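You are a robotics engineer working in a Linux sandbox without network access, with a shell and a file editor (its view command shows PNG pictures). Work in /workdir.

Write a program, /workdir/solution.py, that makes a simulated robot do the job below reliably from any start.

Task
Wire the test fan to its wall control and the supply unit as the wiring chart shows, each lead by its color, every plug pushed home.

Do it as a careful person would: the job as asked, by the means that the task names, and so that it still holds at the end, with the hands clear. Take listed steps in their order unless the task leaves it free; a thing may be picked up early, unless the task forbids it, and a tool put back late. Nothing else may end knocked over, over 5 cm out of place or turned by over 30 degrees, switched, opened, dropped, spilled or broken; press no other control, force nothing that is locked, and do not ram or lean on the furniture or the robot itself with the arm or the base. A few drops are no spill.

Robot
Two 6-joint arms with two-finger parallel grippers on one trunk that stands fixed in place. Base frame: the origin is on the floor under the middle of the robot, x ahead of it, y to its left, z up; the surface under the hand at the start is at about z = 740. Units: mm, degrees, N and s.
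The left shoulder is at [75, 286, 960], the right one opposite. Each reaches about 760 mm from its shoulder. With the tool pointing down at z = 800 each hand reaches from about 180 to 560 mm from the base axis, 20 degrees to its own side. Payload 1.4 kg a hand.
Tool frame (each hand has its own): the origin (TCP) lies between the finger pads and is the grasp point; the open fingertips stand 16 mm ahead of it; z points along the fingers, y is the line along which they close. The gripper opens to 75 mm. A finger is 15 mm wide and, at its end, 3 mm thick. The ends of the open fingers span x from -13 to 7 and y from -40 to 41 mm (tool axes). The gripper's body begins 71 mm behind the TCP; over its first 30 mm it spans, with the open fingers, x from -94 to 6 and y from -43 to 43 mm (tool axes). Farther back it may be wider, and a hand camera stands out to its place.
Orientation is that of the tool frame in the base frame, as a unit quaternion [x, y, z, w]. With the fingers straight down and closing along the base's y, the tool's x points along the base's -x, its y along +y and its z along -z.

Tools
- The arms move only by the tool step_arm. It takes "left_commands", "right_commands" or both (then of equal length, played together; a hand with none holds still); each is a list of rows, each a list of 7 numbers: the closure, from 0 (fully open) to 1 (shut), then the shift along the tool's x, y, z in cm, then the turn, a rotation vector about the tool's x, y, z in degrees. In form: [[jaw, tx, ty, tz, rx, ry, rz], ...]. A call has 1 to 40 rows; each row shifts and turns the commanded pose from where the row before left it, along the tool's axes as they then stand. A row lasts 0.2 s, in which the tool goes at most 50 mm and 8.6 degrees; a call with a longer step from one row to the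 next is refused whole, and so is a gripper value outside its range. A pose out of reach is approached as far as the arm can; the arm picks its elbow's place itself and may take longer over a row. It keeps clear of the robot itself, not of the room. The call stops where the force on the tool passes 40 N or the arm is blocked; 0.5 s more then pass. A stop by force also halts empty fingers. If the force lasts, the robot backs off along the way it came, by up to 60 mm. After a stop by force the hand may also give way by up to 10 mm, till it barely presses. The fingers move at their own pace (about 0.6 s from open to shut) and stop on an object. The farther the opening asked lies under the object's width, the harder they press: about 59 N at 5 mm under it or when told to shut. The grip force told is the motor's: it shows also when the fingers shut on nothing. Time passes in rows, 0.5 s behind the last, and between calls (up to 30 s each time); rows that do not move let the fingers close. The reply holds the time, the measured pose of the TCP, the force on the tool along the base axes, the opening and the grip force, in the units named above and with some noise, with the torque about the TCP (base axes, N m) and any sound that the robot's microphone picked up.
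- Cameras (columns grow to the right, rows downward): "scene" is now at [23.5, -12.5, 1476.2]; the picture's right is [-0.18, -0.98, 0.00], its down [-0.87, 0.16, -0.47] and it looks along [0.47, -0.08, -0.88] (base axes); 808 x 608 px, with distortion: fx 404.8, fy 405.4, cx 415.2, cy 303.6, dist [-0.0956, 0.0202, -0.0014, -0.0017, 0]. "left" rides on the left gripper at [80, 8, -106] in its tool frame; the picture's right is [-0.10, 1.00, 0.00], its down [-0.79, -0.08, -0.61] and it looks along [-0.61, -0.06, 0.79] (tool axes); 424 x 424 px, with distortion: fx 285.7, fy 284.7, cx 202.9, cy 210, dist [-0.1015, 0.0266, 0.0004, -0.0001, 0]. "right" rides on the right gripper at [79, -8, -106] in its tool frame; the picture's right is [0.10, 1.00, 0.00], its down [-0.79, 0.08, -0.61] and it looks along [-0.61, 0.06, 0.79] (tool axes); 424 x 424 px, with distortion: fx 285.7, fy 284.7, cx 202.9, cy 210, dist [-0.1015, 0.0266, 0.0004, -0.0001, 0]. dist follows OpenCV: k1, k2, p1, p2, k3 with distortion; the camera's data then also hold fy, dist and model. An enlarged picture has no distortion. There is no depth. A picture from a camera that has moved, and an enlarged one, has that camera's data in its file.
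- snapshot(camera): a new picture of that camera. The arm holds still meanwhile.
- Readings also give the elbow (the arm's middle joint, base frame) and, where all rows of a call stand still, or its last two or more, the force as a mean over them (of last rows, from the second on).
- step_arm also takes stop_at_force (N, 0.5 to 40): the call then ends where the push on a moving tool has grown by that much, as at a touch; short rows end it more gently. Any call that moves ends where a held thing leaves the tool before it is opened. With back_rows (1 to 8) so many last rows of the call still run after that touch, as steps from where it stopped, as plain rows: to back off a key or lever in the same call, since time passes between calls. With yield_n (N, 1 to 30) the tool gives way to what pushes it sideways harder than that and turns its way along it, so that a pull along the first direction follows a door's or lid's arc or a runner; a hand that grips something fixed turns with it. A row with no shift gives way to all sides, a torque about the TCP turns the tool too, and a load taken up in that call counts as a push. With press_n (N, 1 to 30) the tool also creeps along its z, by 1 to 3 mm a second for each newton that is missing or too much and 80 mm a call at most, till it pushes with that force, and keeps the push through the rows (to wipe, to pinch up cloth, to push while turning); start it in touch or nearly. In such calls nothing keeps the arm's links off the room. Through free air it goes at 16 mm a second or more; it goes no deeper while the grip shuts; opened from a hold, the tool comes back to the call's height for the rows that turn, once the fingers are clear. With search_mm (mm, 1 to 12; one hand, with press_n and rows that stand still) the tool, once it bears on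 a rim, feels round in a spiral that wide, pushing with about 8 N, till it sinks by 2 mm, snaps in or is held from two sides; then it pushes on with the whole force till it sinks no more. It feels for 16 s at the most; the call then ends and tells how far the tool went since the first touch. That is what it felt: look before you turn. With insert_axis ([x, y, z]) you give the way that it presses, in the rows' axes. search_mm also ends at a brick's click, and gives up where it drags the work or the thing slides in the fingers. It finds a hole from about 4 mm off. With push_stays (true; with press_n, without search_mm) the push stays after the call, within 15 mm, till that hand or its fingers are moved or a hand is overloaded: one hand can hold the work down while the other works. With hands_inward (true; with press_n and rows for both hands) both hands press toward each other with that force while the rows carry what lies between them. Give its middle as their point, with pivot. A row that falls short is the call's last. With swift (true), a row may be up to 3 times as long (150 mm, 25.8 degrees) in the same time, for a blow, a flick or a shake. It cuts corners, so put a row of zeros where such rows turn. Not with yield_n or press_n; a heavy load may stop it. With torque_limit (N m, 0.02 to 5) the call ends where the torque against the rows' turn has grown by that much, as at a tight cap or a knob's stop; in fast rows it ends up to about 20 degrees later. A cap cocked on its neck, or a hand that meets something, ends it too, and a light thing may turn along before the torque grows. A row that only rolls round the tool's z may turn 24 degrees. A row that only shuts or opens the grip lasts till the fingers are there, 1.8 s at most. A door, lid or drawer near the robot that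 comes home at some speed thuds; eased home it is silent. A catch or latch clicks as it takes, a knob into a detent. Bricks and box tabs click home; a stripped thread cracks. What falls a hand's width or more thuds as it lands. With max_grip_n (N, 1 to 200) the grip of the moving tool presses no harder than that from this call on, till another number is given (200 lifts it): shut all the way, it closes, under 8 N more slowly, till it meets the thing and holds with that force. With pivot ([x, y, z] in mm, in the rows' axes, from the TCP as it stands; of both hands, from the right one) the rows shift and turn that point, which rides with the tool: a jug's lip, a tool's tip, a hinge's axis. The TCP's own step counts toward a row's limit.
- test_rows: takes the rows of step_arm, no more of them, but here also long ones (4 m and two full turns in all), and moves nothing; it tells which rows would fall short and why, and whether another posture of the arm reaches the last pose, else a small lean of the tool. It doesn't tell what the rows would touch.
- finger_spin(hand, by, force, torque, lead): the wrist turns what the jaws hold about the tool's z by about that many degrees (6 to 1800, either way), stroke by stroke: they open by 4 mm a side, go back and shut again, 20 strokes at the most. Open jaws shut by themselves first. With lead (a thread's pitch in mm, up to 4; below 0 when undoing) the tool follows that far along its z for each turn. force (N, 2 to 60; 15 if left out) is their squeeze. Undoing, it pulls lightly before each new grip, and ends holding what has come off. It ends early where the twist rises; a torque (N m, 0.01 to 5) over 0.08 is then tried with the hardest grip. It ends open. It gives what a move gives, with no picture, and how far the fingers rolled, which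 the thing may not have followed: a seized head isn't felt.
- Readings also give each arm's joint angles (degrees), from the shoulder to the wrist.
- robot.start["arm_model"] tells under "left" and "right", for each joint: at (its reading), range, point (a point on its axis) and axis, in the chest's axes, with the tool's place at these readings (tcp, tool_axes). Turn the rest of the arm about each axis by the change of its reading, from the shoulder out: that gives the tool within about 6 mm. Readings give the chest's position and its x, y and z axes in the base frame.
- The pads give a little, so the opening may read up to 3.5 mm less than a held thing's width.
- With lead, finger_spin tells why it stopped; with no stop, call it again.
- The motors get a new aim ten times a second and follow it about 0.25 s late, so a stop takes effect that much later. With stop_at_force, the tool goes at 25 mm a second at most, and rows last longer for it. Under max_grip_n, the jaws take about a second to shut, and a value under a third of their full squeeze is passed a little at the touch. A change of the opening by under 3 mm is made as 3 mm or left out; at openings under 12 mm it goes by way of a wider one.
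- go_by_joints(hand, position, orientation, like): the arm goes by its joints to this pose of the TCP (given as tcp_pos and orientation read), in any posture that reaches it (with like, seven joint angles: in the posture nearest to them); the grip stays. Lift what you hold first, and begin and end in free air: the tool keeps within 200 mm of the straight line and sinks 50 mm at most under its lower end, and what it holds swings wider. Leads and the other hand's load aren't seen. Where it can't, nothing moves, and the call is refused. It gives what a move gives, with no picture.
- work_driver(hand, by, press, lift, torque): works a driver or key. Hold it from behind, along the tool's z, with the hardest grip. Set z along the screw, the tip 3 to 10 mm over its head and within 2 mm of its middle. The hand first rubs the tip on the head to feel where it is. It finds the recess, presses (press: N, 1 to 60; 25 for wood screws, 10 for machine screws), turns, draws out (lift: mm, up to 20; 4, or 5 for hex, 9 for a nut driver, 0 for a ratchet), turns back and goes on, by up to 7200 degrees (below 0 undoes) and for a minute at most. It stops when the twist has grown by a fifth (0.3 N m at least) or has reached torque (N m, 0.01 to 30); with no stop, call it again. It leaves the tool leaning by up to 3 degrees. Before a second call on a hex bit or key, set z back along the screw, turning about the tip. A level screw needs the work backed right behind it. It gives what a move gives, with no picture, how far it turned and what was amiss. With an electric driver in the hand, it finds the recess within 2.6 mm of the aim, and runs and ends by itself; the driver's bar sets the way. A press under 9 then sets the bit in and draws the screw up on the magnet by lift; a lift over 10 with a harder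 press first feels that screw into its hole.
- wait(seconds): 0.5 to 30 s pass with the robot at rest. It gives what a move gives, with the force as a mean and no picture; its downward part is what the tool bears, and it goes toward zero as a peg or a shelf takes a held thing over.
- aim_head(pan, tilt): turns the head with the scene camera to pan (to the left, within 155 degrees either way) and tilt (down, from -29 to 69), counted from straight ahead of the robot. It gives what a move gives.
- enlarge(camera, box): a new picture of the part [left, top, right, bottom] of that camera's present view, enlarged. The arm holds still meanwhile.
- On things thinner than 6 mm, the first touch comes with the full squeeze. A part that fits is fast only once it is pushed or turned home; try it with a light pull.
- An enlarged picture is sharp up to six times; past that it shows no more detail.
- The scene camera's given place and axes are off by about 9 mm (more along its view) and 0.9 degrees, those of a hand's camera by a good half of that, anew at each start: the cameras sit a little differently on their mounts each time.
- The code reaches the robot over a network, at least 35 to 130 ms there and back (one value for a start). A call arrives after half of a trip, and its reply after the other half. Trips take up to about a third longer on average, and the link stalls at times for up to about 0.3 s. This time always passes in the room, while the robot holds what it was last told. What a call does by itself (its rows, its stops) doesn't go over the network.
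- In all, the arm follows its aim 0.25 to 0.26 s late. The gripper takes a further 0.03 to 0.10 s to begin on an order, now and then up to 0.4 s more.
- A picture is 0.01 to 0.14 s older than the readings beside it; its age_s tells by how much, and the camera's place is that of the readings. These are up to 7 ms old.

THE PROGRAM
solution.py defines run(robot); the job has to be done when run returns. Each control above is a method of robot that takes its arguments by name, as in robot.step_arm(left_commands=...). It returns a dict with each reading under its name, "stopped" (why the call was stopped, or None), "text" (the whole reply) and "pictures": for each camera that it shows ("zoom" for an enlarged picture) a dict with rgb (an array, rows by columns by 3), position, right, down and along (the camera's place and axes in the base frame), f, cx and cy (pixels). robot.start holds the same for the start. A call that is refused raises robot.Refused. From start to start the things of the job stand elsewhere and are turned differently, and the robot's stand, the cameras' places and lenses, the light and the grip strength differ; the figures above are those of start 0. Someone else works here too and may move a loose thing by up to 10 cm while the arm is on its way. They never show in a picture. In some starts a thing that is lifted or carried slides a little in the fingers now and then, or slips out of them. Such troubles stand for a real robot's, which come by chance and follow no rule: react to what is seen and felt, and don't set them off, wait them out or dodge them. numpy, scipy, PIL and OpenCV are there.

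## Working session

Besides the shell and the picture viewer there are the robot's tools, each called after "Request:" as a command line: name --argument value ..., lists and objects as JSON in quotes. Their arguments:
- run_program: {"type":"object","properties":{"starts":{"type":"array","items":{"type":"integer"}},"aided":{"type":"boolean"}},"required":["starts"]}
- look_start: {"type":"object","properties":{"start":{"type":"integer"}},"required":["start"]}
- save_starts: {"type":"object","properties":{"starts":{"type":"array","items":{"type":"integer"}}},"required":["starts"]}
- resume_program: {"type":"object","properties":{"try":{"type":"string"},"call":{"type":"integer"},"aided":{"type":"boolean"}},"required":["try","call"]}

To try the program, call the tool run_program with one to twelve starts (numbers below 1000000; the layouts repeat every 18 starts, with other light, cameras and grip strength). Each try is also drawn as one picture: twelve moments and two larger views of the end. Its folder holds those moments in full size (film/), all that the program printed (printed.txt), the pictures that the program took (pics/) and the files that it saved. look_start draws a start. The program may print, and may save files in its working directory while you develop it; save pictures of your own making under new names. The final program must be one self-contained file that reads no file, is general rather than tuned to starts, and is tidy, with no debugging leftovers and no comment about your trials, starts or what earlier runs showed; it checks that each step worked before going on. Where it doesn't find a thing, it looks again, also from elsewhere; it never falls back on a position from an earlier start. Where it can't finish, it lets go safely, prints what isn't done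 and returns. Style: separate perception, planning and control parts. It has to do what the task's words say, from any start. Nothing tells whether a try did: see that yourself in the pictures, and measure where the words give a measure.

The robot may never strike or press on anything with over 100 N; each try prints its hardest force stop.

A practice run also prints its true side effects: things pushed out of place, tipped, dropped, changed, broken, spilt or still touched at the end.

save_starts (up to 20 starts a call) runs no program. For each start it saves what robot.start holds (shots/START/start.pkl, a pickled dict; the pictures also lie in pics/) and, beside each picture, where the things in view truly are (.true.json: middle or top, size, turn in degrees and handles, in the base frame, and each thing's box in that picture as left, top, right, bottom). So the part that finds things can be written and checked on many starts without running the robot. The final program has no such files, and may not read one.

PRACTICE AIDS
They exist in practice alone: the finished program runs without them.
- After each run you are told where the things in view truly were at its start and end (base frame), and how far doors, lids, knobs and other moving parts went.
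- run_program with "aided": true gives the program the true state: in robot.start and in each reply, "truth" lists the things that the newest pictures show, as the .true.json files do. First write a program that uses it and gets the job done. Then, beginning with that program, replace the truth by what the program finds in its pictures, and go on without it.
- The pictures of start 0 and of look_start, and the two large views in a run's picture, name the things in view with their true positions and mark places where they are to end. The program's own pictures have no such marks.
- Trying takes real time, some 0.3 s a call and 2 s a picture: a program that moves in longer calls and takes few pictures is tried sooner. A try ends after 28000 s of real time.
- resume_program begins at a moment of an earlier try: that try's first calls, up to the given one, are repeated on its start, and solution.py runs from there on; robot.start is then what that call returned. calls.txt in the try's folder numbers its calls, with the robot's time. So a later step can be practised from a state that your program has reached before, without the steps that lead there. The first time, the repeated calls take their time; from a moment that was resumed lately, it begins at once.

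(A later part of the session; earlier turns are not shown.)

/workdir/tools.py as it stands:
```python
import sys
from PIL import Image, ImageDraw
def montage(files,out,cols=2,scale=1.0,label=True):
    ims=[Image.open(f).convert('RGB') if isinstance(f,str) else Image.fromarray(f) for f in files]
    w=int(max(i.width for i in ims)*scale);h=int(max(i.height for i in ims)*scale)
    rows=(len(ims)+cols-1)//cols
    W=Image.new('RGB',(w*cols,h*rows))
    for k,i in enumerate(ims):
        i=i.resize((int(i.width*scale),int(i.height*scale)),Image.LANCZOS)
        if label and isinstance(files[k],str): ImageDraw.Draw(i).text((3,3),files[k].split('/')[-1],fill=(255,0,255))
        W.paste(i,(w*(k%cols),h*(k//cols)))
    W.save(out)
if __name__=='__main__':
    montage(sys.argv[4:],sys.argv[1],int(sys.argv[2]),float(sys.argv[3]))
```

```bash
cd /workdir && cat src/p3_things.py
```

```text
def fitted_bench(sockets, fit):
    """The pose that turns coordinates of the assumed bench frame into those of the real one."""
    return inverse(nudge(fit.values[:6], SOCKETS[sockets].mean(0)))


def rings_seen(fit):
    """For each socket of a ring fit, the share of its rim that was found."""
    return fit.found.reshape(-1, len(RING_WAYS)).mean(1)


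def sockets_around(socket):
    return np.flatnonzero(length(SOCKETS - SOCKETS[socket]) < 125)


def find_sockets(view, free, reach):
    """From a whole picture of a hand camera, the correction of its pose; None if unsure.

    In a wide search nearly all rings must show, lest each be taken for its neighbour.
    """
    sockets = np.flatnonzero(view.contains(view.project(SOCKETS), -1.5 * reach))
    if len(sockets) < 2:
        return None
    spread = np.repeat((0.5, 0.15), 3) * min(reach, 55)
    changes = grid(np.linspace(-1, 1, 7), [0], [0], np.linspace(-1, 1, 7), [0], (-0.6, 0, 0.6)).reshape(-1, 6) * spread
    fit = fit_rings(view, sockets, free, search_rings(view, sockets, free, reach, changes), spread)
    sure = np.sum(rings_seen(fit) > 0.4) >= 2 and fit.support > (0.85 if reach > 20 else 0.5)
    return fitted_bench(sockets, fit) if sure else None


def track_sockets(view, free, sockets):
    """The small correction of a hand camera's pose that these sockets' rings ask for; None if unsure."""
    start = search_rings(view, sockets, free, 9, np.outer((0, -3, 3), np.eye(6)[0]))
    fit = fit_rings(view, sockets, free, start, [2, 4, 4, 0.5, 0.3, 0.3])
    return fitted_bench(sockets, fit) if rings_seen(fit).sum() > 0.7 and fit.support > 0.5 else None


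def guess_benches(view, count=3):
    """Likely poses of the bench in the base frame, from the supply unit's yellow label."""
    cell = 4.0
    places = grid(np.arange(0, 1100, cell), np.arange(-800, 800, cell), [BENCH_TOP + UNIT_HEIGHT])[:, :, 0]
    pixels = view.project(places)
    red, green, blue = np.moveaxis(sampled(blurred(view.log, 1.0), pixels), -1, 0)
    yellow = np.minimum(red, green) - blue
    offsets = grid(np.arange(-18, 19), np.arange(-18, 19), [0])[:, :, 0] * cell
    yaws, scores = np.arange(-90, 90, 3), []
    for yaw in yaws:
        deep, wide, _ = np.moveaxis(moved(turn(-Z * yaw), offsets), -1, 0)
        in_deep, in_wide = np.abs(deep) < LABEL_SIZE[1] / 2, np.abs(wide) < LABEL_SIZE[0] / 2
        parts = [in_deep & in_wide]
        parts += [in_wide & (np.abs(side * deep - LABEL_SIZE[1] / 2 - 6) < 5) for side in (1, -1)]
        parts += [in_deep & (np.abs(side * wide - LABEL_SIZE[0] / 2 - 7) < 6) for side in (1, -1)]
        inside, *rims = [cv2.filter2D(yellow, -1, np.float32(part / part.sum())) for part in parts]
        scores.append(inside - (np.max(rims, 0) + np.mean(rims, 0)) / 2)
    best, guesses = np.max(scores, 0) * view.contains(pixels), []
    for _ in range(count):
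        at = np.unravel_index(best.argmax(), best.shape)
        yaw = yaws[np.argmax([score[at] for score in scores])]
        yaw += 180 * (abs(wrapped(yaw - heading(places[at]))) > 90)
        guesses.append(level_pose(places[at], yaw) @ shift(-LABEL_CENTRE))
        best[length(places - places[at]) < 80] = 0
    return guesses


def confirm_bench(view):
    """The correction of a guessed bench frame, from a close view of its sockets; None if they don't show."""
    sockets, middle = np.arange(len(SOCKETS)), SOCKETS.mean(0)
    sight, free = unit(middle - view.pose[:3, 3]), view.beside([])
    changes = [np.r_[moved(nudge(np.r_[sight * farther, 0, 0, yaw], LABEL_CENTRE), middle) - middle, 0, 0, yaw]
               for yaw in np.arange(-5, 5.1, 0.5) for farther in (-10, 0, 10)]
    fit = fit_rings(view, sockets, free, search_rings(view, sockets, free, 18, changes), [20, 20, 10, 0.7, 0.7, 5])
    return fitted_bench(sockets, fit) if np.sum(rings_seen(fit) > 0.7) >= 8 else None


# ---------------------------------------- fingers -------------------------------------

# Cross-sections of a finger in the heel frame: z, how far it reaches along -x, its thickness.
FINGER_SECTIONS = np.array([(0, 10.5, 2.9), (-13, 28, 5.1), (-27.5, 40, 7.55), (-45, 62, 14.8),
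                            (-67, 75, 24), (-85, 75, 27)])


def fit_camera_mount(view, opening):
    """The hand camera's pose in the heel frame, from the fingers' outline; None if unsure."""
    nominal = view.pose
    corners = np.array([(0, 0.3, 0)] + [(0, thick, z) for z, _, thick in FINGER_SECTIONS[[0, 2, 4]]])
    shares = (np.linspace(0.3, 0.7, 8), np.linspace(0.1, 0.9, 16), np.linspace(0.08, 0.9, 24))
    points = np.concatenate([a + np.outer(s, b - a) for a, b, s in zip(corners, corners[1:], shares)])
    tangents = np.repeat(unit(np.diff(corners, axis=0)), [len(s) for s in shares], 0)
    points, tangents, outward = (np.concatenate([a, a * (1, -1, 1)])
                                 for a in (points + Y * opening / 2, tangents, np.cross(X, tangents)))
    grey = blurred(view.log.mean(2), 1.0)
    offsets = grid(np.arange(-15, 16), np.arange(-15, 16), np.arange(-20, 21, 2)).reshape(-1, 3) @ nominal[:3, :3].T
    pixels = view.project(points[::2] - offsets[:, None])
    across = image_normals(view, points, tangents, outward)[1][::2] * 1.2 * view.pixels_per_mm(np.zeros(3))
    contrast = np.clip(sampled(grey, pixels + across) - sampled(grey, pixels - across), -0.3, 0.5)
    start = offsets[np.argmax((contrast * view.contains(pixels)).sum(1))]

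    def outline(values):
        view.pose = nudge(values) @ nominal
        pixels, normals = image_normals(view, points, tangents, outward)
        return pixels, normals, view.contains(pixels)

    fit = fit_outline(view.even(1.0).mean(2), outline, np.r_[start, 0, 0, 0], 0,
                      [8, 8, 8, 0.5, 0.5, 0.8], [6, 4, 3, 2, 2], 0.03)
    return nudge(fit.values) @ nominal if fit.support > 0.7 else None


def beside_fingers(view, heel, opening, margin=0.7):
    """A mask of a hand camera's picture that is 0 on the gripper and 1 elsewhere."""
    solids = [box_corners((-45, 0, -92), (45, 45, 10))]
    for side, pair in product((1, -1), zip(FINGER_SECTIONS, FINGER_SECTIONS[1:])):
        solids.append([(x, side * (opening / 2 + y), z + margin) for z, reach, thick in pair
                       for x in (0, -reach) for y in (-margin, thick + margin)])
    return view.beside(moved(heel, solid) for solid in solids)


# ---------------------------------------- plugs and cords -----------------------------

HUES = {"red": unit([2, -1, -1]), "green": unit([-1.3, 1.8, -0.5]), "blue": unit([-1, -0.15, 1.15])}


def ramp(values, low, high):
    return np.clip((values - low) / (high - low), 0, 1).astype(np.float32)


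def bare_bench(view):
    """A mask that is 1 where the view shows the bench top, clear of the units."""
    columns, rows = (np.arange(2, size, 4) for size in view.size)
    ground, eye = view.at_height(grid(columns, rows), 0), view.pose[:3, 3]
    x, y, _ = ground.T
    bare = (x > BENCH_FRONT + 4) & (x < UNIT_DEPTH) & (y > BENCH_RIGHT + 4) & (y < BENCH_LEFT - 4)
    for centre, half in FIXTURES:
        low, high = ((centre + side * (half + 1.5) - eye) / (ground - eye + 1e-9) for side in (-1, 1))
        bare &= np.maximum(np.minimum(low, high).max(1), 0) > np.maximum(low, high).min(1)
    return cv2.resize(np.float32(bare).reshape(len(columns), -1).T, tuple(view.size))


def disc(diameter):
    return cv2.getStructuringElement(cv2.MORPH_ELLIPSE, (int(diameter) // 2 * 2 + 1,) * 2)


def tints(rgb, on_bench, pixels_per_mm):
    """For each lead's colour, how much each pixel looks like it, judged against the grey bench."""
    smooth = blurred(rgb.astype(np.float32), max(0.6, 0.35 * pixels_per_mm))
    grey, chroma = np.log(smooth.mean(2) + 12), np.log(smooth + 12)
    ground = cv2.resize(grey, None, fx=0.8 / pixels_per_mm, fy=0.8 / pixels_per_mm, interpolation=cv2.INTER_AREA)
    ground = cv2.morphologyEx(cv2.morphologyEx(ground, cv2.MORPH_CLOSE, disc(21)), cv2.MORPH_OPEN, disc(21))
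    light = grey - cv2.resize(ground, grey.shape[::-1])
    chroma -= chroma.mean(2, keepdims=True)
    chroma -= np.median(chroma[on_bench | ~on_bench.any()], 0)
    strength = length(chroma) + 1e-6
    result = {colour: ramp(strength, 0.17, 0.38) * ramp(chroma @ hue / strength, 0.7, 0.88)
              for colour, hue in HUES.items()}
    plain = ramp(strength, 0.34, 0.2)
    result["white"] = plain * ramp(light, 0.03, 0.2)
    shadows = cv2.dilate(ramp(np.max(list(result.values()), 0), 0.6, 1), disc(7 * pixels_per_mm))
    dark = plain * ramp(light + 0.35 * shadows, -0.3, -0.7)
    result["black"] = cv2.morphologyEx(dark, cv2.MORPH_CLOSE, disc(4.5 * pixels_per_mm))  # across its gloss
    return result


def plug_scores(view, tint, middles, yaws):
    """How well level plugs with these body middles and headings cover the tinted pixels."""
    axes, sight = level_way(yaws), unit(middles - view.pose[:3, 3])
    across = np.cross(axes, sight)
    overhang = np.abs(np.sum(axes * sight, 1)) / length(across) * BODY_RADIUS

    def mean(alongs, acrosses, beyond=0.0):
        along, aside = grid(alongs, acrosses).reshape(-1, 2).T
        points = (middles[:, None] + (along + beyond * overhang[:, None])[..., None] * axes[:, None]
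                  + aside[:, None] * unit(across)[:, None])
        return sampled(tint, view.project(points)).mean(1)

    half = BODY_LENGTH / 2
    stripes = [mean(np.linspace(2 - half, half - 2, 5), [aside]) for aside in (-3.6, 0, 3.6)]
    body = (np.mean(stripes, 0) + np.minimum(stripes[0], stripes[2])) / 2
    sleeve = mean((-half - 4, -half - 8, -half - 13, -half - 18), (-0.8, 0.8))
    beside = mean(np.linspace(-half - 10, half, 5), (-8, 8))
    ahead = mean((half + 2, half + 5), (-4, 4), beyond=0.8)
    return 0.7 * body + 0.3 * sleeve - 0.45 * beside - 0.3 * ahead


def search_plug(view, tint, middle, reach, step, yaws):
    """The best level plug with its body's middle within reach of a place: (score, pose)."""
    span = np.arange(-reach, reach + 0.1, step)
    tries = grid(span, span, [0], yaws).reshape(-1, 4)
    scores = plug_scores(view, tint, middle + tries[:, :3], tries[:, 3])
    best = tries[scores.argmax()]
    return scores.max(), level_pose(middle + best[:3], best[3]) @ shift(X * BODY_LENGTH / 2)


def body_middle(plug):
    return moved(plug, -X * BODY_LENGTH / 2)


PLUG_FLANKS = np.array([(x, BODY_RADIUS) for x in np.linspace(1.5 - BODY_LENGTH, -1.5, 12)]
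                       + [(-BODY_LENGTH - SLEEVE_LENGTH * s, np.interp(s, (0, 1), SLEEVE_RADII))
                          for s in (0.35, 0.6, 0.85)]
                       + [(x, PIN_RADIUS) for x in (3, 6, 9, 11.5)])
PLUG_PIVOT = -X * BODY_LENGTH * 0.75
PLUG_RIMS = np.array([(x, radius, np.radians(angle)) for x, radius, step
                      in ((0, BODY_RADIUS, 10), (-BODY_LENGTH, BODY_RADIUS, 10), (-BODY_LENGTH, SLEEVE_RADII[0], 15))
                      for angle in np.arange(step / 2 - 180, 180, step)])
PLUG_SILHOUETTE = np.r_[np.ones(2 * len(PLUG_FLANKS), bool), PLUG_RIMS[:, 0] == 0]


def plug_outline(view, plug):
    """The flanks and the rims of a plug: pixels, normals, whether they show."""
    eye = moved(inverse(plug), view.pose[:3, 3])
    near, distance = unit(eye * (0, 1, 1)), max(length(eye[1:]), 2 * BODY_RADIUS)
    flanks = [np.c_[PLUG_FLANKS, side * np.arccos(PLUG_FLANKS[:, 1] / distance)] for side in (1, -1)]
    xs, radii, angles = np.concatenate([*flanks, PLUG_RIMS]).T
    ways = np.outer(np.cos(angles), near) + np.outer(np.sin(angles), np.cross(X, near))
    points = np.outer(xs, X) + radii[:, None] * ways
    on_rim = np.arange(len(xs)) >= 2 * len(PLUG_FLANKS)
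    end_in_view = np.where(xs == 0, eye[0] > 0, eye[0] < -BODY_LENGTH)
    rim_shows = np.where(radii == BODY_RADIUS,
                         (np.cos(angles) > BODY_RADIUS / distance) | (end_in_view & (np.abs(np.sin(angles)) > 0.65)),
                         (eye[0] < -2 * distance) & (np.cos(angles) > -0.4))
    to_body = (np.clip(xs, -BODY_LENGTH, 0) - xs) / (eye[0] - xs + 1e-9)
    behind_body = (to_body > 0) & (length((points + to_body[:, None] * (eye - points))[:, 1:]) < BODY_RADIUS + 0.5)
    tangents = np.where(on_rim[:, None], np.cross(X, ways), X)
    pixels, normals = image_normals(view, moved(plug, points), tangents @ plug[:3, :3].T, ways @ plug[:3, :3].T)
    return pixels, normals, np.where(on_rim, rim_shows, ~behind_body) & view.contains(pixels)


def changed_plug(plug, change):
    """A plug's pose after a change of its x, y, z, pitch and yaw."""
    return plug @ nudge(np.r_[change[:3], 0, change[3:]], PLUG_PIVOT)


def fit_plug(view, free, plug, spread, start):
    """Refine a change of a plug's pose on its outline; spread is that of x, y, z, pitch and yaw in its frame."""
    scale = view.pixels_per_mm(plug[:3, 3])

    def outline(values):
        pixels, normals, shows = plug_outline(view, changed_plug(plug, values))
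        return pixels, normals, shows & (sampled(free, pixels) > 0.99)

    return fit_outline(view.even(max(0.7, 0.18 * scale)), outline, start, 0, spread,
                       [max(2.0, mm * scale) for mm in (0.5, 0.4, 0.4)], 0.015)


def plug_solid(plug, margin=0.5):
    """Points whose hull covers a plug's body and sleeve."""
    rings = ((0, BODY_RADIUS), (-BODY_LENGTH, BODY_RADIUS), (-BODY_LENGTH - SLEEVE_LENGTH, SLEEVE_RADII[1]))
    return moved(plug, np.concatenate([X * x + RING_WAYS * (radius + margin) for x, radius in rings]))


def edge_scores(view, free, plug, changes, width=2.5, wanted=True):
    """How well the picture's edges follow a plug's outline after each of these changes, which differ little."""
    mean, image, scores = changes.mean(0), view.vivid(width / 2), []
    pixels, normals, shows = plug_outline(view, changed_plug(plug, mean))
    shows &= wanted
    slopes = np.array([plug_outline(view, changed_plug(plug, mean + step))[0] - pixels for step in np.eye(5)])
    for batch in np.array_split(changes - mean, len(changes) // 2000 + 1):
        places = (pixels[shows] + np.tensordot(batch, slopes[:, shows], 1)).astype(np.float32)
        across, along = (length(sampled(image, places + way) - sampled(image, places - way))
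                         for way in (width * normals[shows], width * normals[shows, ::-1] * (1, -1)))
        scores.append(np.sum(((across - along) / (across + along + 0.1) - 0.15) * sampled(free, places), 1))
    return np.concatenate(scores)


def locate_plug(looks, expected, spread):
    """Search, from coarse to fine, for a plug's outline within a spread of its expected pose: (pose, support).

    The looks are views from one place, each with its mask.
    """
    sight = unit(PLUG_PIVOT - moved(inverse(expected), looks[0][0].pose[:3, 3]))
    ways = np.eye(5)
    ways[0, :3], ways[2, :3] = sight, unit(np.cross(sight, Y))
    spans, change = 2 * length(ways * spread), np.zeros(5)
    for steps, width in (((8, 0.7, 0.7, 2, 3), 4), ((2.5, 0.3, 0.3, 0.7, 1), 2.5)):
        changes = change + grid(*(np.arange(-(span // step), span // step + 1) * step
                                  for span, step in zip(spans, steps))).reshape(-1, 5) @ ways
        pitched = 1.8 * np.minimum(abs(changes[:, 3] - 1) / 3, 1) ** 2  # most plugs lie level
        scores = sum(edge_scores(*look, expected, changes, width) - pitched for look in looks) - 0.5 * length(changes / spread) ** 2
        spans, change = np.minimum(spans, steps), changes[scores.argmax()]
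    fits = [fit_plug(*look, expected, spread, change) for look in looks]
    change = np.average([fit.values for fit in fits], 0, [fit.support ** 2 + 1e-6 for fit in fits])
    return changed_plug(expected, change), fits[-1].support


def at_height(plug, eye, height):
    """The shift along the line of sight from an eye that brings a plug's middle to a height."""
    sight = body_middle(plug) - eye
    return sight * (height - body_middle(plug)[2]) / sight[2]


def sight_plug(view, free, colour, expected, reach, swing):
    """A lying plug near its expected pose, as a hand camera sees it; None if it isn't there."""
    middle = body_middle(expected)
    tint = tints(view.rgb, (free * bare_bench(view)) > 0.5, view.pixels_per_mm(middle))[colour] * free
    yaws = heading(expected[:3, 0]) + np.arange(-swing, swing + 1, 4)
    score, rough = search_plug(view, tint, middle, reach, 2.0, yaws)
    plug, support = locate_plug([(view, free)], rough, (7, 1.5, 2, 2.5, 4))
    if support < 0.3 or score + support < 0.85:
        return None
    middle = body_middle(plug) + at_height(plug, view.pose[:3, 3], middle[2])
    return level_pose(middle, heading(plug[:3, 0])) @ shift(X * BODY_LENGTH / 2)


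def fit_plug_in_hand(looks, expected, spread):
    """The plug between the fingers, from looks in the heel frame; None if unsure.

    The camera looks almost along the plug. Its distance is judged from its size and, where
    that agrees, more exactly from its expected height over the fingertips.
    """
    plug, support = locate_plug(looks, expected, spread)
    slide = at_height(inverse(expected) @ plug, moved(inverse(expected), looks[0][0].pose[:3, 3]), 0)
    slide *= 0.8 / (1 + (length(slide) / 10) ** 4)
    return shift(expected[:3, :3] @ slide) @ plug if support > 0.33 else None


def socket_gap(view, socket):
    """By how much the plug in a socket stands out of it; None if there is no plug."""
    gap, aside, pitch, yaw = grid(np.arange(-2, 12.1, 0.5), (-0.6, 0, 0.6), np.arange(-9, 4, 3),
                                  np.arange(-6, 7, 1.5)).reshape(-1, 4).T
    lever = np.radians(gap - PLUG_PIVOT[0])
    changes = np.column_stack([-gap, aside - lever * yaw, lever * pitch, pitch, yaw])
    scores = edge_scores(view, view.beside([]), shift(SOCKETS[socket]), changes, 1.6)
    scores -= 2 * (pitch ** 2 + yaw ** 2) / (4 + over(gap)) ** 2
    return gap[scores.argmax()] if scores.max() > 8 else None
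```

```bash
cd /workdir && cat exp/t_pairs.py exp/t_pitch.py; cat exp/hooks.py exp/logger.py
```

```text
# in-hand fit against the true tilt; python3 exp/t_pairs.py [patch.py]
exec(open('/workdir/dev2.py').read())
for f in sys.argv[1:]: exec(open(f).read())
P=pickle.load(open('exp/pairs.pkl','rb')); E=[]; ims=[]; bad=[]; t0=time.time()
for a,b,h,t in P:
    looks=[view_of(a),view_of(b)]; p=fit_plug_in_hand(looks,inverse(PLUG_GRASP),GRIPPED)
    e=99 if p is None else t-1.5-np.degrees(np.arcsin((h@p)[2,0])); E.append(e)
    if abs(e)>2.2:
        v=looks[1][0]; im=np.uint8(np.clip(255*(v.rgb/255.)**.7,0,255)); bad.append('%s%s:%.0f'%(b['action'][1]['colour'][:3],b['id'][4:],e))
        if p is not None: px,_,sh=plug_outline(v,p); dots(im,px[sh][::2],(0,255,0) if b['action'][1]['colour']!='green' else (255,0,255),1)
        c=np.int32(v.project(body_middle(b['result']))); ims.append(label(cv2.getRectSubPix(im,(190,280),(float(c[0]),float(c[1]-5))),b['id'][4:]+' e%.0f p%.0f'%(e,0 if p is None else turn_of(PLUG_GRASP@p)[1]),.55))
E=np.array(E); print('%.2fs'%((time.time()-t0)/len(P)),'median',np.median(E).round(2),'mad',np.median(abs(E-np.median(E))).round(2),[int((abs(E)>x).sum()) for x in(1.5,2.2,3,5)],' '.join(bad))
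len(sys.argv)>1 or montage(ims,'pics/m.png',10,1)
# builds exp/pairs.pkl: the joint in-hand looks with the hand's pose and the plug's true tilt
exec(open('/workdir/dev2.py').read())
out=[]
for d in sorted(glob.glob('runs/01[79]_*')):
    run=d[5:].replace('start',''); C=list(cases('fit_plug_in_hand',run)); T={c['n']:c for c in cases('track_sockets',run)}; L=pickle.load(open(d+'/log.pkl','rb')); base=pickle.load(open(d+'/surveys.pkl','rb'))[0]['base']
    for a,b in zip(C,C[1:]):
        t=T.get(b['n']+1)
        if b['args'][1][0]==8 and a['args'][1][0]==8 and b['n']-a['n'] in (2,3) and b['result'] is not None and t and t['result'] is not None:
            heel=t['result']@t['pose']@inverse(b['pose']); p=heel@b['result']
            Q=[x for x in L[b['n']][2]['truth'] if x['name']==b['action'][1]['colour']+' lead plug']
            if not Q: continue
            q=min(Q,key=lambda x:length(moved(base,x['centre'])-p[:3,3]))
            out.append((a,b,heel,q['tilt']-90))
pickle.dump(out,open('exp/pairs.pkl','wb')); print(len(out))
E=np.array([(np.degrees(np.arcsin((h@b['result'])[2,0])),t) for a,b,h,t in out]); print(np.corrcoef(E.T)); print(E[:30].round(1).tolist())

# ---- dev hooks (not part of the final program)
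def _describe(a):
    n=type(a).__name__
    if n=='Relay': return '%s %s %s at %s op %d lean %s by %s yaw %.0f'%(n,a.hand,a.colour,a.taken[:2,3].round(),a.opening,np.degrees(np.arcsin(a.taken[2,:2])).round(),(a.laid-a.taken)[:2,3].round(),turn_of(a.laid@inverse(a.taken))[2])
    return '%s %s %s ->%d roll %d'%(n,a.hand,a.colour,a.socket,a.roll)+(' from %s %.0f'%(a.plug[:2,3].round(),heading(a.plug[:3,0])) if n=='PlugIn' else ' gap %.1f'%a.gap)
_L=[None]
def _n():
    L=_L[0]; return len(L.log) if isinstance(L,Logged) else L.i
def _wrap(owner,name,after=None,before=None):
    f=owner[name] if isinstance(owner,dict) else getattr(owner,name)
    def g(*a,**k):
        if before: before(*a,**k)
        r=f(*a,**k)
        if after: after(r,*a,**k)
        return r
    owner.__setitem__(name,g) if isinstance(owner,dict) else setattr(owner,name,g)
_wrap(Job,'do',before=lambda j,a:print('== %d t%.0f'%(_n(),j.link.reading['clock']),_describe(a)),after=lambda r,j,a:isinstance(_L[0],Logged) and _L[0].save())
_wrap(Job,'survey',after=lambda r,j:print('-- %d survey'%_n(),' '.join('%s:%d%s'%(l.colour,arc_lengths(l.cord)[-1],''.join('S' if l.sockets[e] is not None else 'p' if l.plugs[e] is not None else '?' for e in(0,1))) for l in j.leads),{k:round(float(g),1) for k,g in j.gaps.items() if g}))
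_wrap(Job,'leave_plug',before=lambda j,arm,a,i:print('   LEFT',a.socket,'snapped' if i.snapped else 'NOT snapped %.1f'%i.tip[0]))
def _lb(c,reading,pose,spread,lasting=True):
    if lasting: e=c.true_pose(reading); print('   %d learn'%_n(),spread[0],(pose-e)[:3,3].round(1),turn_of(pose@inverse(e)).round(1))
_wrap(Calibration,'learn',before=_lb)
_wrap(Insertion,'watch',after=lambda r,s:print('    %d d %.1f'%(_n(),s.tip[0]),s.spot[1:].round(1),'rear',s.on_axis(-24)[1:].round(1),'lag %.0f'%s.arm.lag[0]))
_wrap(Insertion,'push',after=lambda r,s,tip,force:print('     F',force.round(1),'SNAP' if s.snapped else ''))
_wrap(globals(),'plug_in_hand',after=lambda r,*a,**k:print('   %d in hand'%_n(),off_grasp(r).round(1),turn_of(PLUG_GRASP@r).round(1)))
_wrap(globals(),'sight_plug',after=lambda r,v,f,c,e,*a:print('   %d sight'%_n(),None if r is None else ((body_middle(r)-body_middle(e)).round(1),turn_of(r@inverse(e)).round(0))))
_wrap(globals(),'sight_leads',after=lambda r,*a:print('   %d sight_leads'%_n(),r))
_wrap(globals(),'touch_down',after=lambda r,arm,h:print('   %d touch z %.1f lag %.1f'%(_n(),arm.pose[2,3],arm.lag[2])))
_wrap(Arm,'open_to',after=lambda r,arm,o:o==0 and print('   width',arm.opening))
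_run=run
def run(robot):
    L=_L[0]=robot if type(robot).__name__=='Replay' else Logged(robot)
    try: _run(L)
    except Exception: _tb.print_exc()
    if L is not robot: L.save(); print(' \n'*3000)
_S=[]
_wrap(globals(),'find_leads',after=lambda r,v,*a:_S.append(dict(n=_n(),jpg=cv2.imencode('.jpg',v.rgb)[1],cam=dict(f=v.focus[0],cx=v.centre[0],cy=v.centre[1],position=v.pose[:3,3],right=-Y,down=-X,along=-Z),leads=[(l.colour,l.cord,l.plugs,l.sockets) for l in r])))
def _keep(r,j):
    _S[-1].update(action=None if r is None else (type(r).__name__,dict(vars(r))),base=j.arms['right'].calibration.base,gaps=dict(j.gaps),steady={h:a.calibration.steady.copy() for h,a in j.arms.items()})
_wrap(Job,'next_action',after=_keep)
_wrap(Job,'survey',after=lambda r,j:_pickle.dump(_S,open(getattr(_L[0],'__dict__',{}).get('d','.')+'/surveys.pkl','wb')))
_C=[]; _K=[0]
_wrap(Link,'picture',after=lambda *a:_K.__setitem__(0,_K[0]+1))
def _case(name):
    def f(r,v,free,*a):
        if isinstance(v,list): a=(free,*a); v,free=v[-1]
        if r is None and 'sockets' in name: print('   %d %s None'%(_n(),name))
        a=[[(l.colour,l.cord,l.plugs,l.sockets) for l in x] if isinstance(x,list) and x and isinstance(x[0],Lead) else x for x in a]
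        _C.append(dict(name=name,n=_n(),k=_K[0]-1,pose=v.pose.copy(),free=cv2.imencode('.png',np.uint8(free*255))[1],args=a,result=r,action=_S[-1].get('action') if _S else None))
    _wrap(globals(),name,after=f)
for _x in('sight_plug','sight_leads','fit_plug_in_hand','find_sockets','track_sockets'): _case(_x)
def _dump(*a):
    d=getattr(_L[0],'__dict__',{}).get('d','.'); _pickle.dump(_C,open(d+'/cases.pkl','wb'))
    if d=='.': _pickle.dump(_S,open('surveys.pkl','wb'))
_wrap(Job,'do',after=_dump)

_G={}
_wrap(globals(),'socket_gap',after=lambda r,v,s:_G.__setitem__(s,r))
_wrap(Job,'check_sockets',after=lambda r,j:print('   gaps',' '.join('-' if g is None else '%.1f'%g for g in _G.values())))

import pickle as _pickle, time as _time, traceback as _tb
np.set_printoptions(precision=2,suppress=True,linewidth=200)
class Logged:
    def __init__(s,robot): s._r=robot; s.start=robot.start; s.Refused=robot.Refused; s.log=[]; s.truth=robot.start.get('truth')
    def __getattr__(s,name):
        def f(**k):
            try: r=getattr(s._r,name)(**k)
            except s.Refused: s.log.append((name,k,None,None)); raise
            if 'truth' in r: s.truth=r['truth']
            s.log.append((name,k,{a:(b if a!='pictures' else {c:{x:y for x,y in d.items() if x!='rgb'} for c,d in b.items()}) for a,b in r.items()},None))
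            return r
        return f
    def save(s): _pickle.dump(s.log,open('log.pkl','wb')); _pickle.dump(dict(s.start),open('start.pkl','wb'))
```

```bash
cd /workdir && cat dev2.py; cat exp/t_reach.py; cat exp/t_tr.py; cat sm.py; cat act.sh; ls runs | tail -30; df -h . | tail -1
```

```text
import sys,glob,os,pickle,json,time; sys.path.insert(0,"/workdir")
for _f in sorted(glob.glob('/workdir/src/p*.py')): exec(compile(open(_f).read(),_f,'exec'))
from PIL import Image
from tools import montage
np.set_printoptions(precision=2,suppress=True,linewidth=170)
def loadd(f):
    f=f.replace('.png','').replace('.json','')
    d=json.load(open(f+'.json')); d['rgb']=np.array(Image.open(f+'.png').convert('RGB')); return d
def rpose(r,h): return pose_of(r[h+'_tcp_pos'],Rotation.from_quat(r[h+'_orientation']).as_matrix())
def dots(im,px,col,r=0):
    for p in np.reshape(px,(-1,2)):
        if r: cv2.circle(im,(int(round(p[0])),int(round(p[1]))),r,col,1)
        elif 0<=round(p[0])<im.shape[1] and 0<=round(p[1])<im.shape[0]: im[int(round(p[1])),int(round(p[0]))]=col
def oldlog(d):
    L=pickle.load(open(d+'/log.pkl','rb')); fs=[f for f in sorted(glob.glob(d+'/pics/*.png')) if '/000_' not in f]; r=None;k=0
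    for i,(n,kw,rep,cmd) in enumerate(L):
        if 'left_tcp_pos' in rep: r=rep
        if n in('snapshot','enlarge'): yield fs[k],kw['camera'],r,cmd; k+=1
if os.path.exists('/workdir/pics/m.png'): os.remove('/workdir/pics/m.png')
def mount_of(s,h):
    st=pickle.load(open(f'/workdir/shots/{s}/start.pkl','rb'))
    v=View(st['pictures'][h]); v.pose=inverse(rpose(st,h)@shift(HEEL))@v.given_pose
    return fit_camera_mount(v,st[h+'_width'])
def up(v,k=2,gain=1):
    return cv2.resize(np.clip(v.rgb*float(gain),0,255).astype(np.uint8),None,fx=k,fy=k,interpolation=cv2.INTER_CUBIC)
class Replay:
    """plays a logged run back to the program"""
    class Refused(Exception): pass
    class End(BaseException): pass
    def __init__(s,d,stop=None):
        s.d=d; s.L=pickle.load(open(d+'/log.pkl','rb')); s.i=0; s.stop=stop
        if os.path.exists(d+'/start.pkl'): s.start=pickle.load(open(d+'/start.pkl','rb'))
        else: s.start=pickle.load(open('/workdir/shots/%s/start.pkl'%d.split('start')[-1],'rb'))
        s.fs=[f for f in sorted(glob.glob(d+'/pics/*.png'),key=lambda f:int(os.path.basename(f).split('_')[0])) if '/000_' not in f]; s.k=0
    def __getattr__(s,name):
        def f(**k):
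            if s.i>=len(s.L) or s.i==s.stop: raise Replay.End()
            n,kw,rep,_=s.L[s.i]; s.i+=1
            if n!=name: print('replay diverges at',s.i,n,name); raise Replay.End()
            if rep is None: raise s.Refused('logged refusal')
            rep=dict(rep)
            if n in('snapshot','enlarge'):
                s.file=s.fs[s.k]; s.k+=1
                rep['pictures']={c:dict(d,rgb=np.array(Image.open(s.file).convert('RGB'))) for c,d in rep['pictures'].items()}
            return rep
        return f
COL=dict(green=(0,255,0),white=(255,0,255),black=(255,255,0),red=(0,255,255),blue=(255,128,0))
def draw_leads(v,leads,im=None):
    im=v.rgb.copy() if im is None else im
    for l in leads:
        dots(im,v.project(l.cord[::2]),COL[l.colour],1)
        for e in l.loose:
            if l.plugs[e] is not None: a,b=np.int32(v.project(moved(l.plugs[e],[(-30,0,0),(14,0,0)]))); cv2.arrowedLine(im,tuple(a),tuple(b),COL[l.colour],2,tipLength=.3)
            else: dots(im,v.project(l.cord[-e]),COL[l.colour],14)
    return im
def describe(a):
    n=type(a).__name__
    if n=='Relay': return '%s %s %s at %s op %d lean %s by %s yaw %.0f'%(n,a.hand,a.colour,a.taken[:2,3].round(),a.opening,np.degrees(np.arcsin(a.taken[2,:2])).round(),(a.laid-a.taken)[:2,3].round(),turn_of(a.laid@inverse(a.taken))[2])
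    return '%s %s %s ->%d roll %d'%(n,a.hand,a.colour,a.socket,a.roll)+(' from %s %.0f'%(a.plug[:2,3].round(),heading(a.plug[:3,0])) if n=='PlugIn' else '')

def sub(f,a,b):
    f=glob.glob('/workdir/src/'+f+'*')[0]; s=open(f).read(); assert s.count(a)==1,(f,a,s.count(a)); open(f,'w').write(s.replace(a,b))
def cases(name,runs='0*'):
    for f in sorted(glob.glob('/workdir/runs/%s/cases.pkl'%(runs.replace('_','_start') if '_' in runs else runs+'_*'))):
        d=os.path.dirname(f); fs=[x for x in sorted(glob.glob(d+'/pics/*.png'),key=lambda f:int(os.path.basename(f).split('_')[0])) if '/000_' not in x]
        for c in pickle.load(open(f,'rb')):
            if c['name']==name and c['k']<len(fs): yield dict(c,file=fs[c['k']],dir=d,id=os.path.basename(d).replace('start','')+':%d'%c['n'])
def view_of(c): return View(loadd(c['file']),c['pose'].copy()),np.float32(cv2.imdecode(c['free'],0)/255)
def label(im,t,s=.6): cv2.putText(im,t,(3,int(28*s)),0,s,(0,0,0),3); cv2.putText(im,t,(3,int(28*s)),0,s,(255,255,0),1); return im

def planner_at(name,refind=False):
    d,k=name.split(':'); d='/workdir/runs/'+d.replace('_','_start'); S=pickle.load(open(d+'/surveys.pkl','rb')); s=S[int(k)]
    p=s if 'base' in s else S[int(k)-1]; st=pickle.load(open(d+'/start.pkl','rb'))
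    arms={h:Calibration(Kinematics(st,h)) for h in HANDS if p['steady'][h].any()}
    for h,a in arms.items(): a.base=p['base']; a.steady=p['steady'][h]
    leads=[Lead(*l) for l in s['leads']]; gaps={x:0 for l in leads for x in l.sockets if x is not None}
    v=View(dict(s['cam'],rgb=cv2.imdecode(s['jpg'],1)))
    if refind: leads=find_leads(v,v.beside([]),{x:WIRING[x] for x in gaps})
    return Planner(arms,WIRING,leads,gaps,History()),v

def surv(name):
    s=pickle.load(open('/workdir/surv/%s.pkl'%name,'rb')); v=View(dict(s['cam'],rgb=cv2.imdecode(s['png'],1)))
    return s,v,v.beside(s['hide'])
def surv_names(pat='*'): return sorted(os.path.basename(f)[:-4] for f in glob.glob('/workdir/surv/%s.pkl'%pat))
def crop(v,p,im=None,r=45,k=2):
    im=v.rgb if im is None else im
    return cv2.resize(cv2.getRectSubPix(im,(2*r,2*r),tuple(map(float,v.project(p)))),None,fx=k,fy=k,interpolation=cv2.INTER_CUBIC)
# python3 exp/t_reach.py RUN: what was out of reach
exec(open('/workdir/dev2.py').read())
for d in sorted(glob.glob('/workdir/runs/%s*'%sys.argv[1].replace('_','_start')),key=lambda d:int(d.split('start')[1])):
    L=pickle.load(open(d+'/log.pkl','rb')); P=open(d+'/printed.txt').read().split('\n'); base=pickle.load(open(d+'/surveys.pkl','rb'))[0]['base']
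    for i,(n,k,r,_) in enumerate(L):
        if r and n=='step_arm' and 'out of reach' in r['text']:
            h='left' if 'left_commands' in k else 'right'
            act=[l for l in P if l.startswith('==') and int(l.split()[1])<=i][-1]
            t=[l for l in r['text'].split('\n') if 'out of reach' in l][0]
            print(os.path.basename(d)[-2:],i,act[3:],'rows',len(k[h+'_commands']),moved(base,r[h+'_tcp_pos']).round(),np.round(r[h+'_joint angles']),'\n     ',t[t.index('out of reach')-20:][:200].replace('out of reach, approached as far as the arm can',''))
# python3 exp/t_tr.py 016_8 420 434 red: true plug places per call
exec(open('/workdir/dev2.py').read())
d='/workdir/runs/'+sys.argv[1].replace('_','_start'); L=pickle.load(open(d+'/log.pkl','rb')); S=pickle.load(open(d+'/surveys.pkl','rb')); base=S[0]['base']
for i in range(int(sys.argv[2]),int(sys.argv[3])):
    n,k,r,_=L[i]
    if r is None: print(i,n,'refused'); continue
    T=[moved(base,t['centre']).round(1) for t in r.get('truth',[]) if t['name'].endswith('plug') and sys.argv[4] in t['name']]
    h='left' if 'left_commands' in k else 'right'
    print(i,n,k.get('camera',''),r.get('clock'),r.get('heard') or '',r.get('stopped') or '',(r.get(h+'_tcp_pos'),r.get(h+'_contact_force'),r.get(h+'_width'),len(k[h+'_commands'])) if n=='step_arm' else '',*T)
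# python3 sm.py 015 [starts]: one line per action
import sys,glob,re
for d in sorted(glob.glob('/workdir/runs/%s_*'%sys.argv[1]),key=lambda d:int(d.split('start')[1])):
    if sys.argv[2:] and d.split('start')[1] not in sys.argv[2:]: continue
    out=[]; sv=''
    for l in open(d+'/printed.txt'):
        l=l.rstrip()
        if l.startswith('--'):
            p=l.split()[3:]; sv=' '.join(x for x in p if '?' in x)+''.join(' no-'+c for c in('black','blue','red','white','green') if c+':' not in l)+(l[l.index('{'):] if '{}' not in l else '')
        elif l.startswith('=='):
            p=l.split(); out.append('%d/%s %s%s%s'%(len([o for o in out if '/' in o[:4]]),p[1],'['+sv.strip()+']' if sv else '',{'Relay':'~','PlugIn':'','PushHome':'H'}[p[3]]+p[4][0],'-'+p[5] if p[3]=='Relay' else p[6][2:]))
        elif 'LEFT' in l: out[-1]+=' NOT '+l.split()[-1] if 'NOT' in l else ' ok'
        elif 'SNAP' in l: out[-1]+=' %dN'%float(re.findall(r'[\d.]+',l)[0])
        elif l and not l.startswith(' ') and not l.startswith('Not done'):
            t=re.sub(r'^(With the \w+ lead|At socket \d+): (the )?','',l).replace('; the commanded pose is now the measured one','').replace("arm didn't get there: ",'')
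            t=re.sub(r"\w+ (plug|lead) isn't where it was seen",'UNSEEN',t); t=re.sub(r'stopped in row \d+ \(\w+ hand\): (the )?','',t)
            if not out: out.append('')
            out[-1]+=' <'+t.rstrip('.')[:60]+'>'
    print('##',d.split('/')[-1],'|',' | '.join(out))
#!/bin/sh
# act.sh 019_65 10: the printed lines of one action, compact
python3 - "$@" <<'P'
import sys,re
T=open('/workdir/runs/%s/printed.txt'%sys.argv[1].replace('_','_start')).read().split('\n== ')[1:]
for k in sys.argv[2:]:
    t=T[int(k)].split('\n--')[0]
    t=re.sub(r' +',' ',t).replace('[ ','[').replace(' ]',']').replace('\n F',' | F').replace('array','').replace('; the commanded pose is now the measured one','').replace(' (the readings are from after the stop)','')
    print('==',sys.argv[1],t.replace('\n',';'))
P
019_start73
019_start74
019_start76
019_start77
020_start109
020_start112
020_start64
020_start72
020_start75
020_start78
020_start81
020_start84
020_start88
020_start91
020_start94
020_start95
021_start113
021_start114
021_start115
021_start116
021_start117
021_start119
021_start121
021_start122
021_start123
021_start125
021_start127
021_start145
022_start109
023_start121
/dev/vda        252G   13G   69G  16% /
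```

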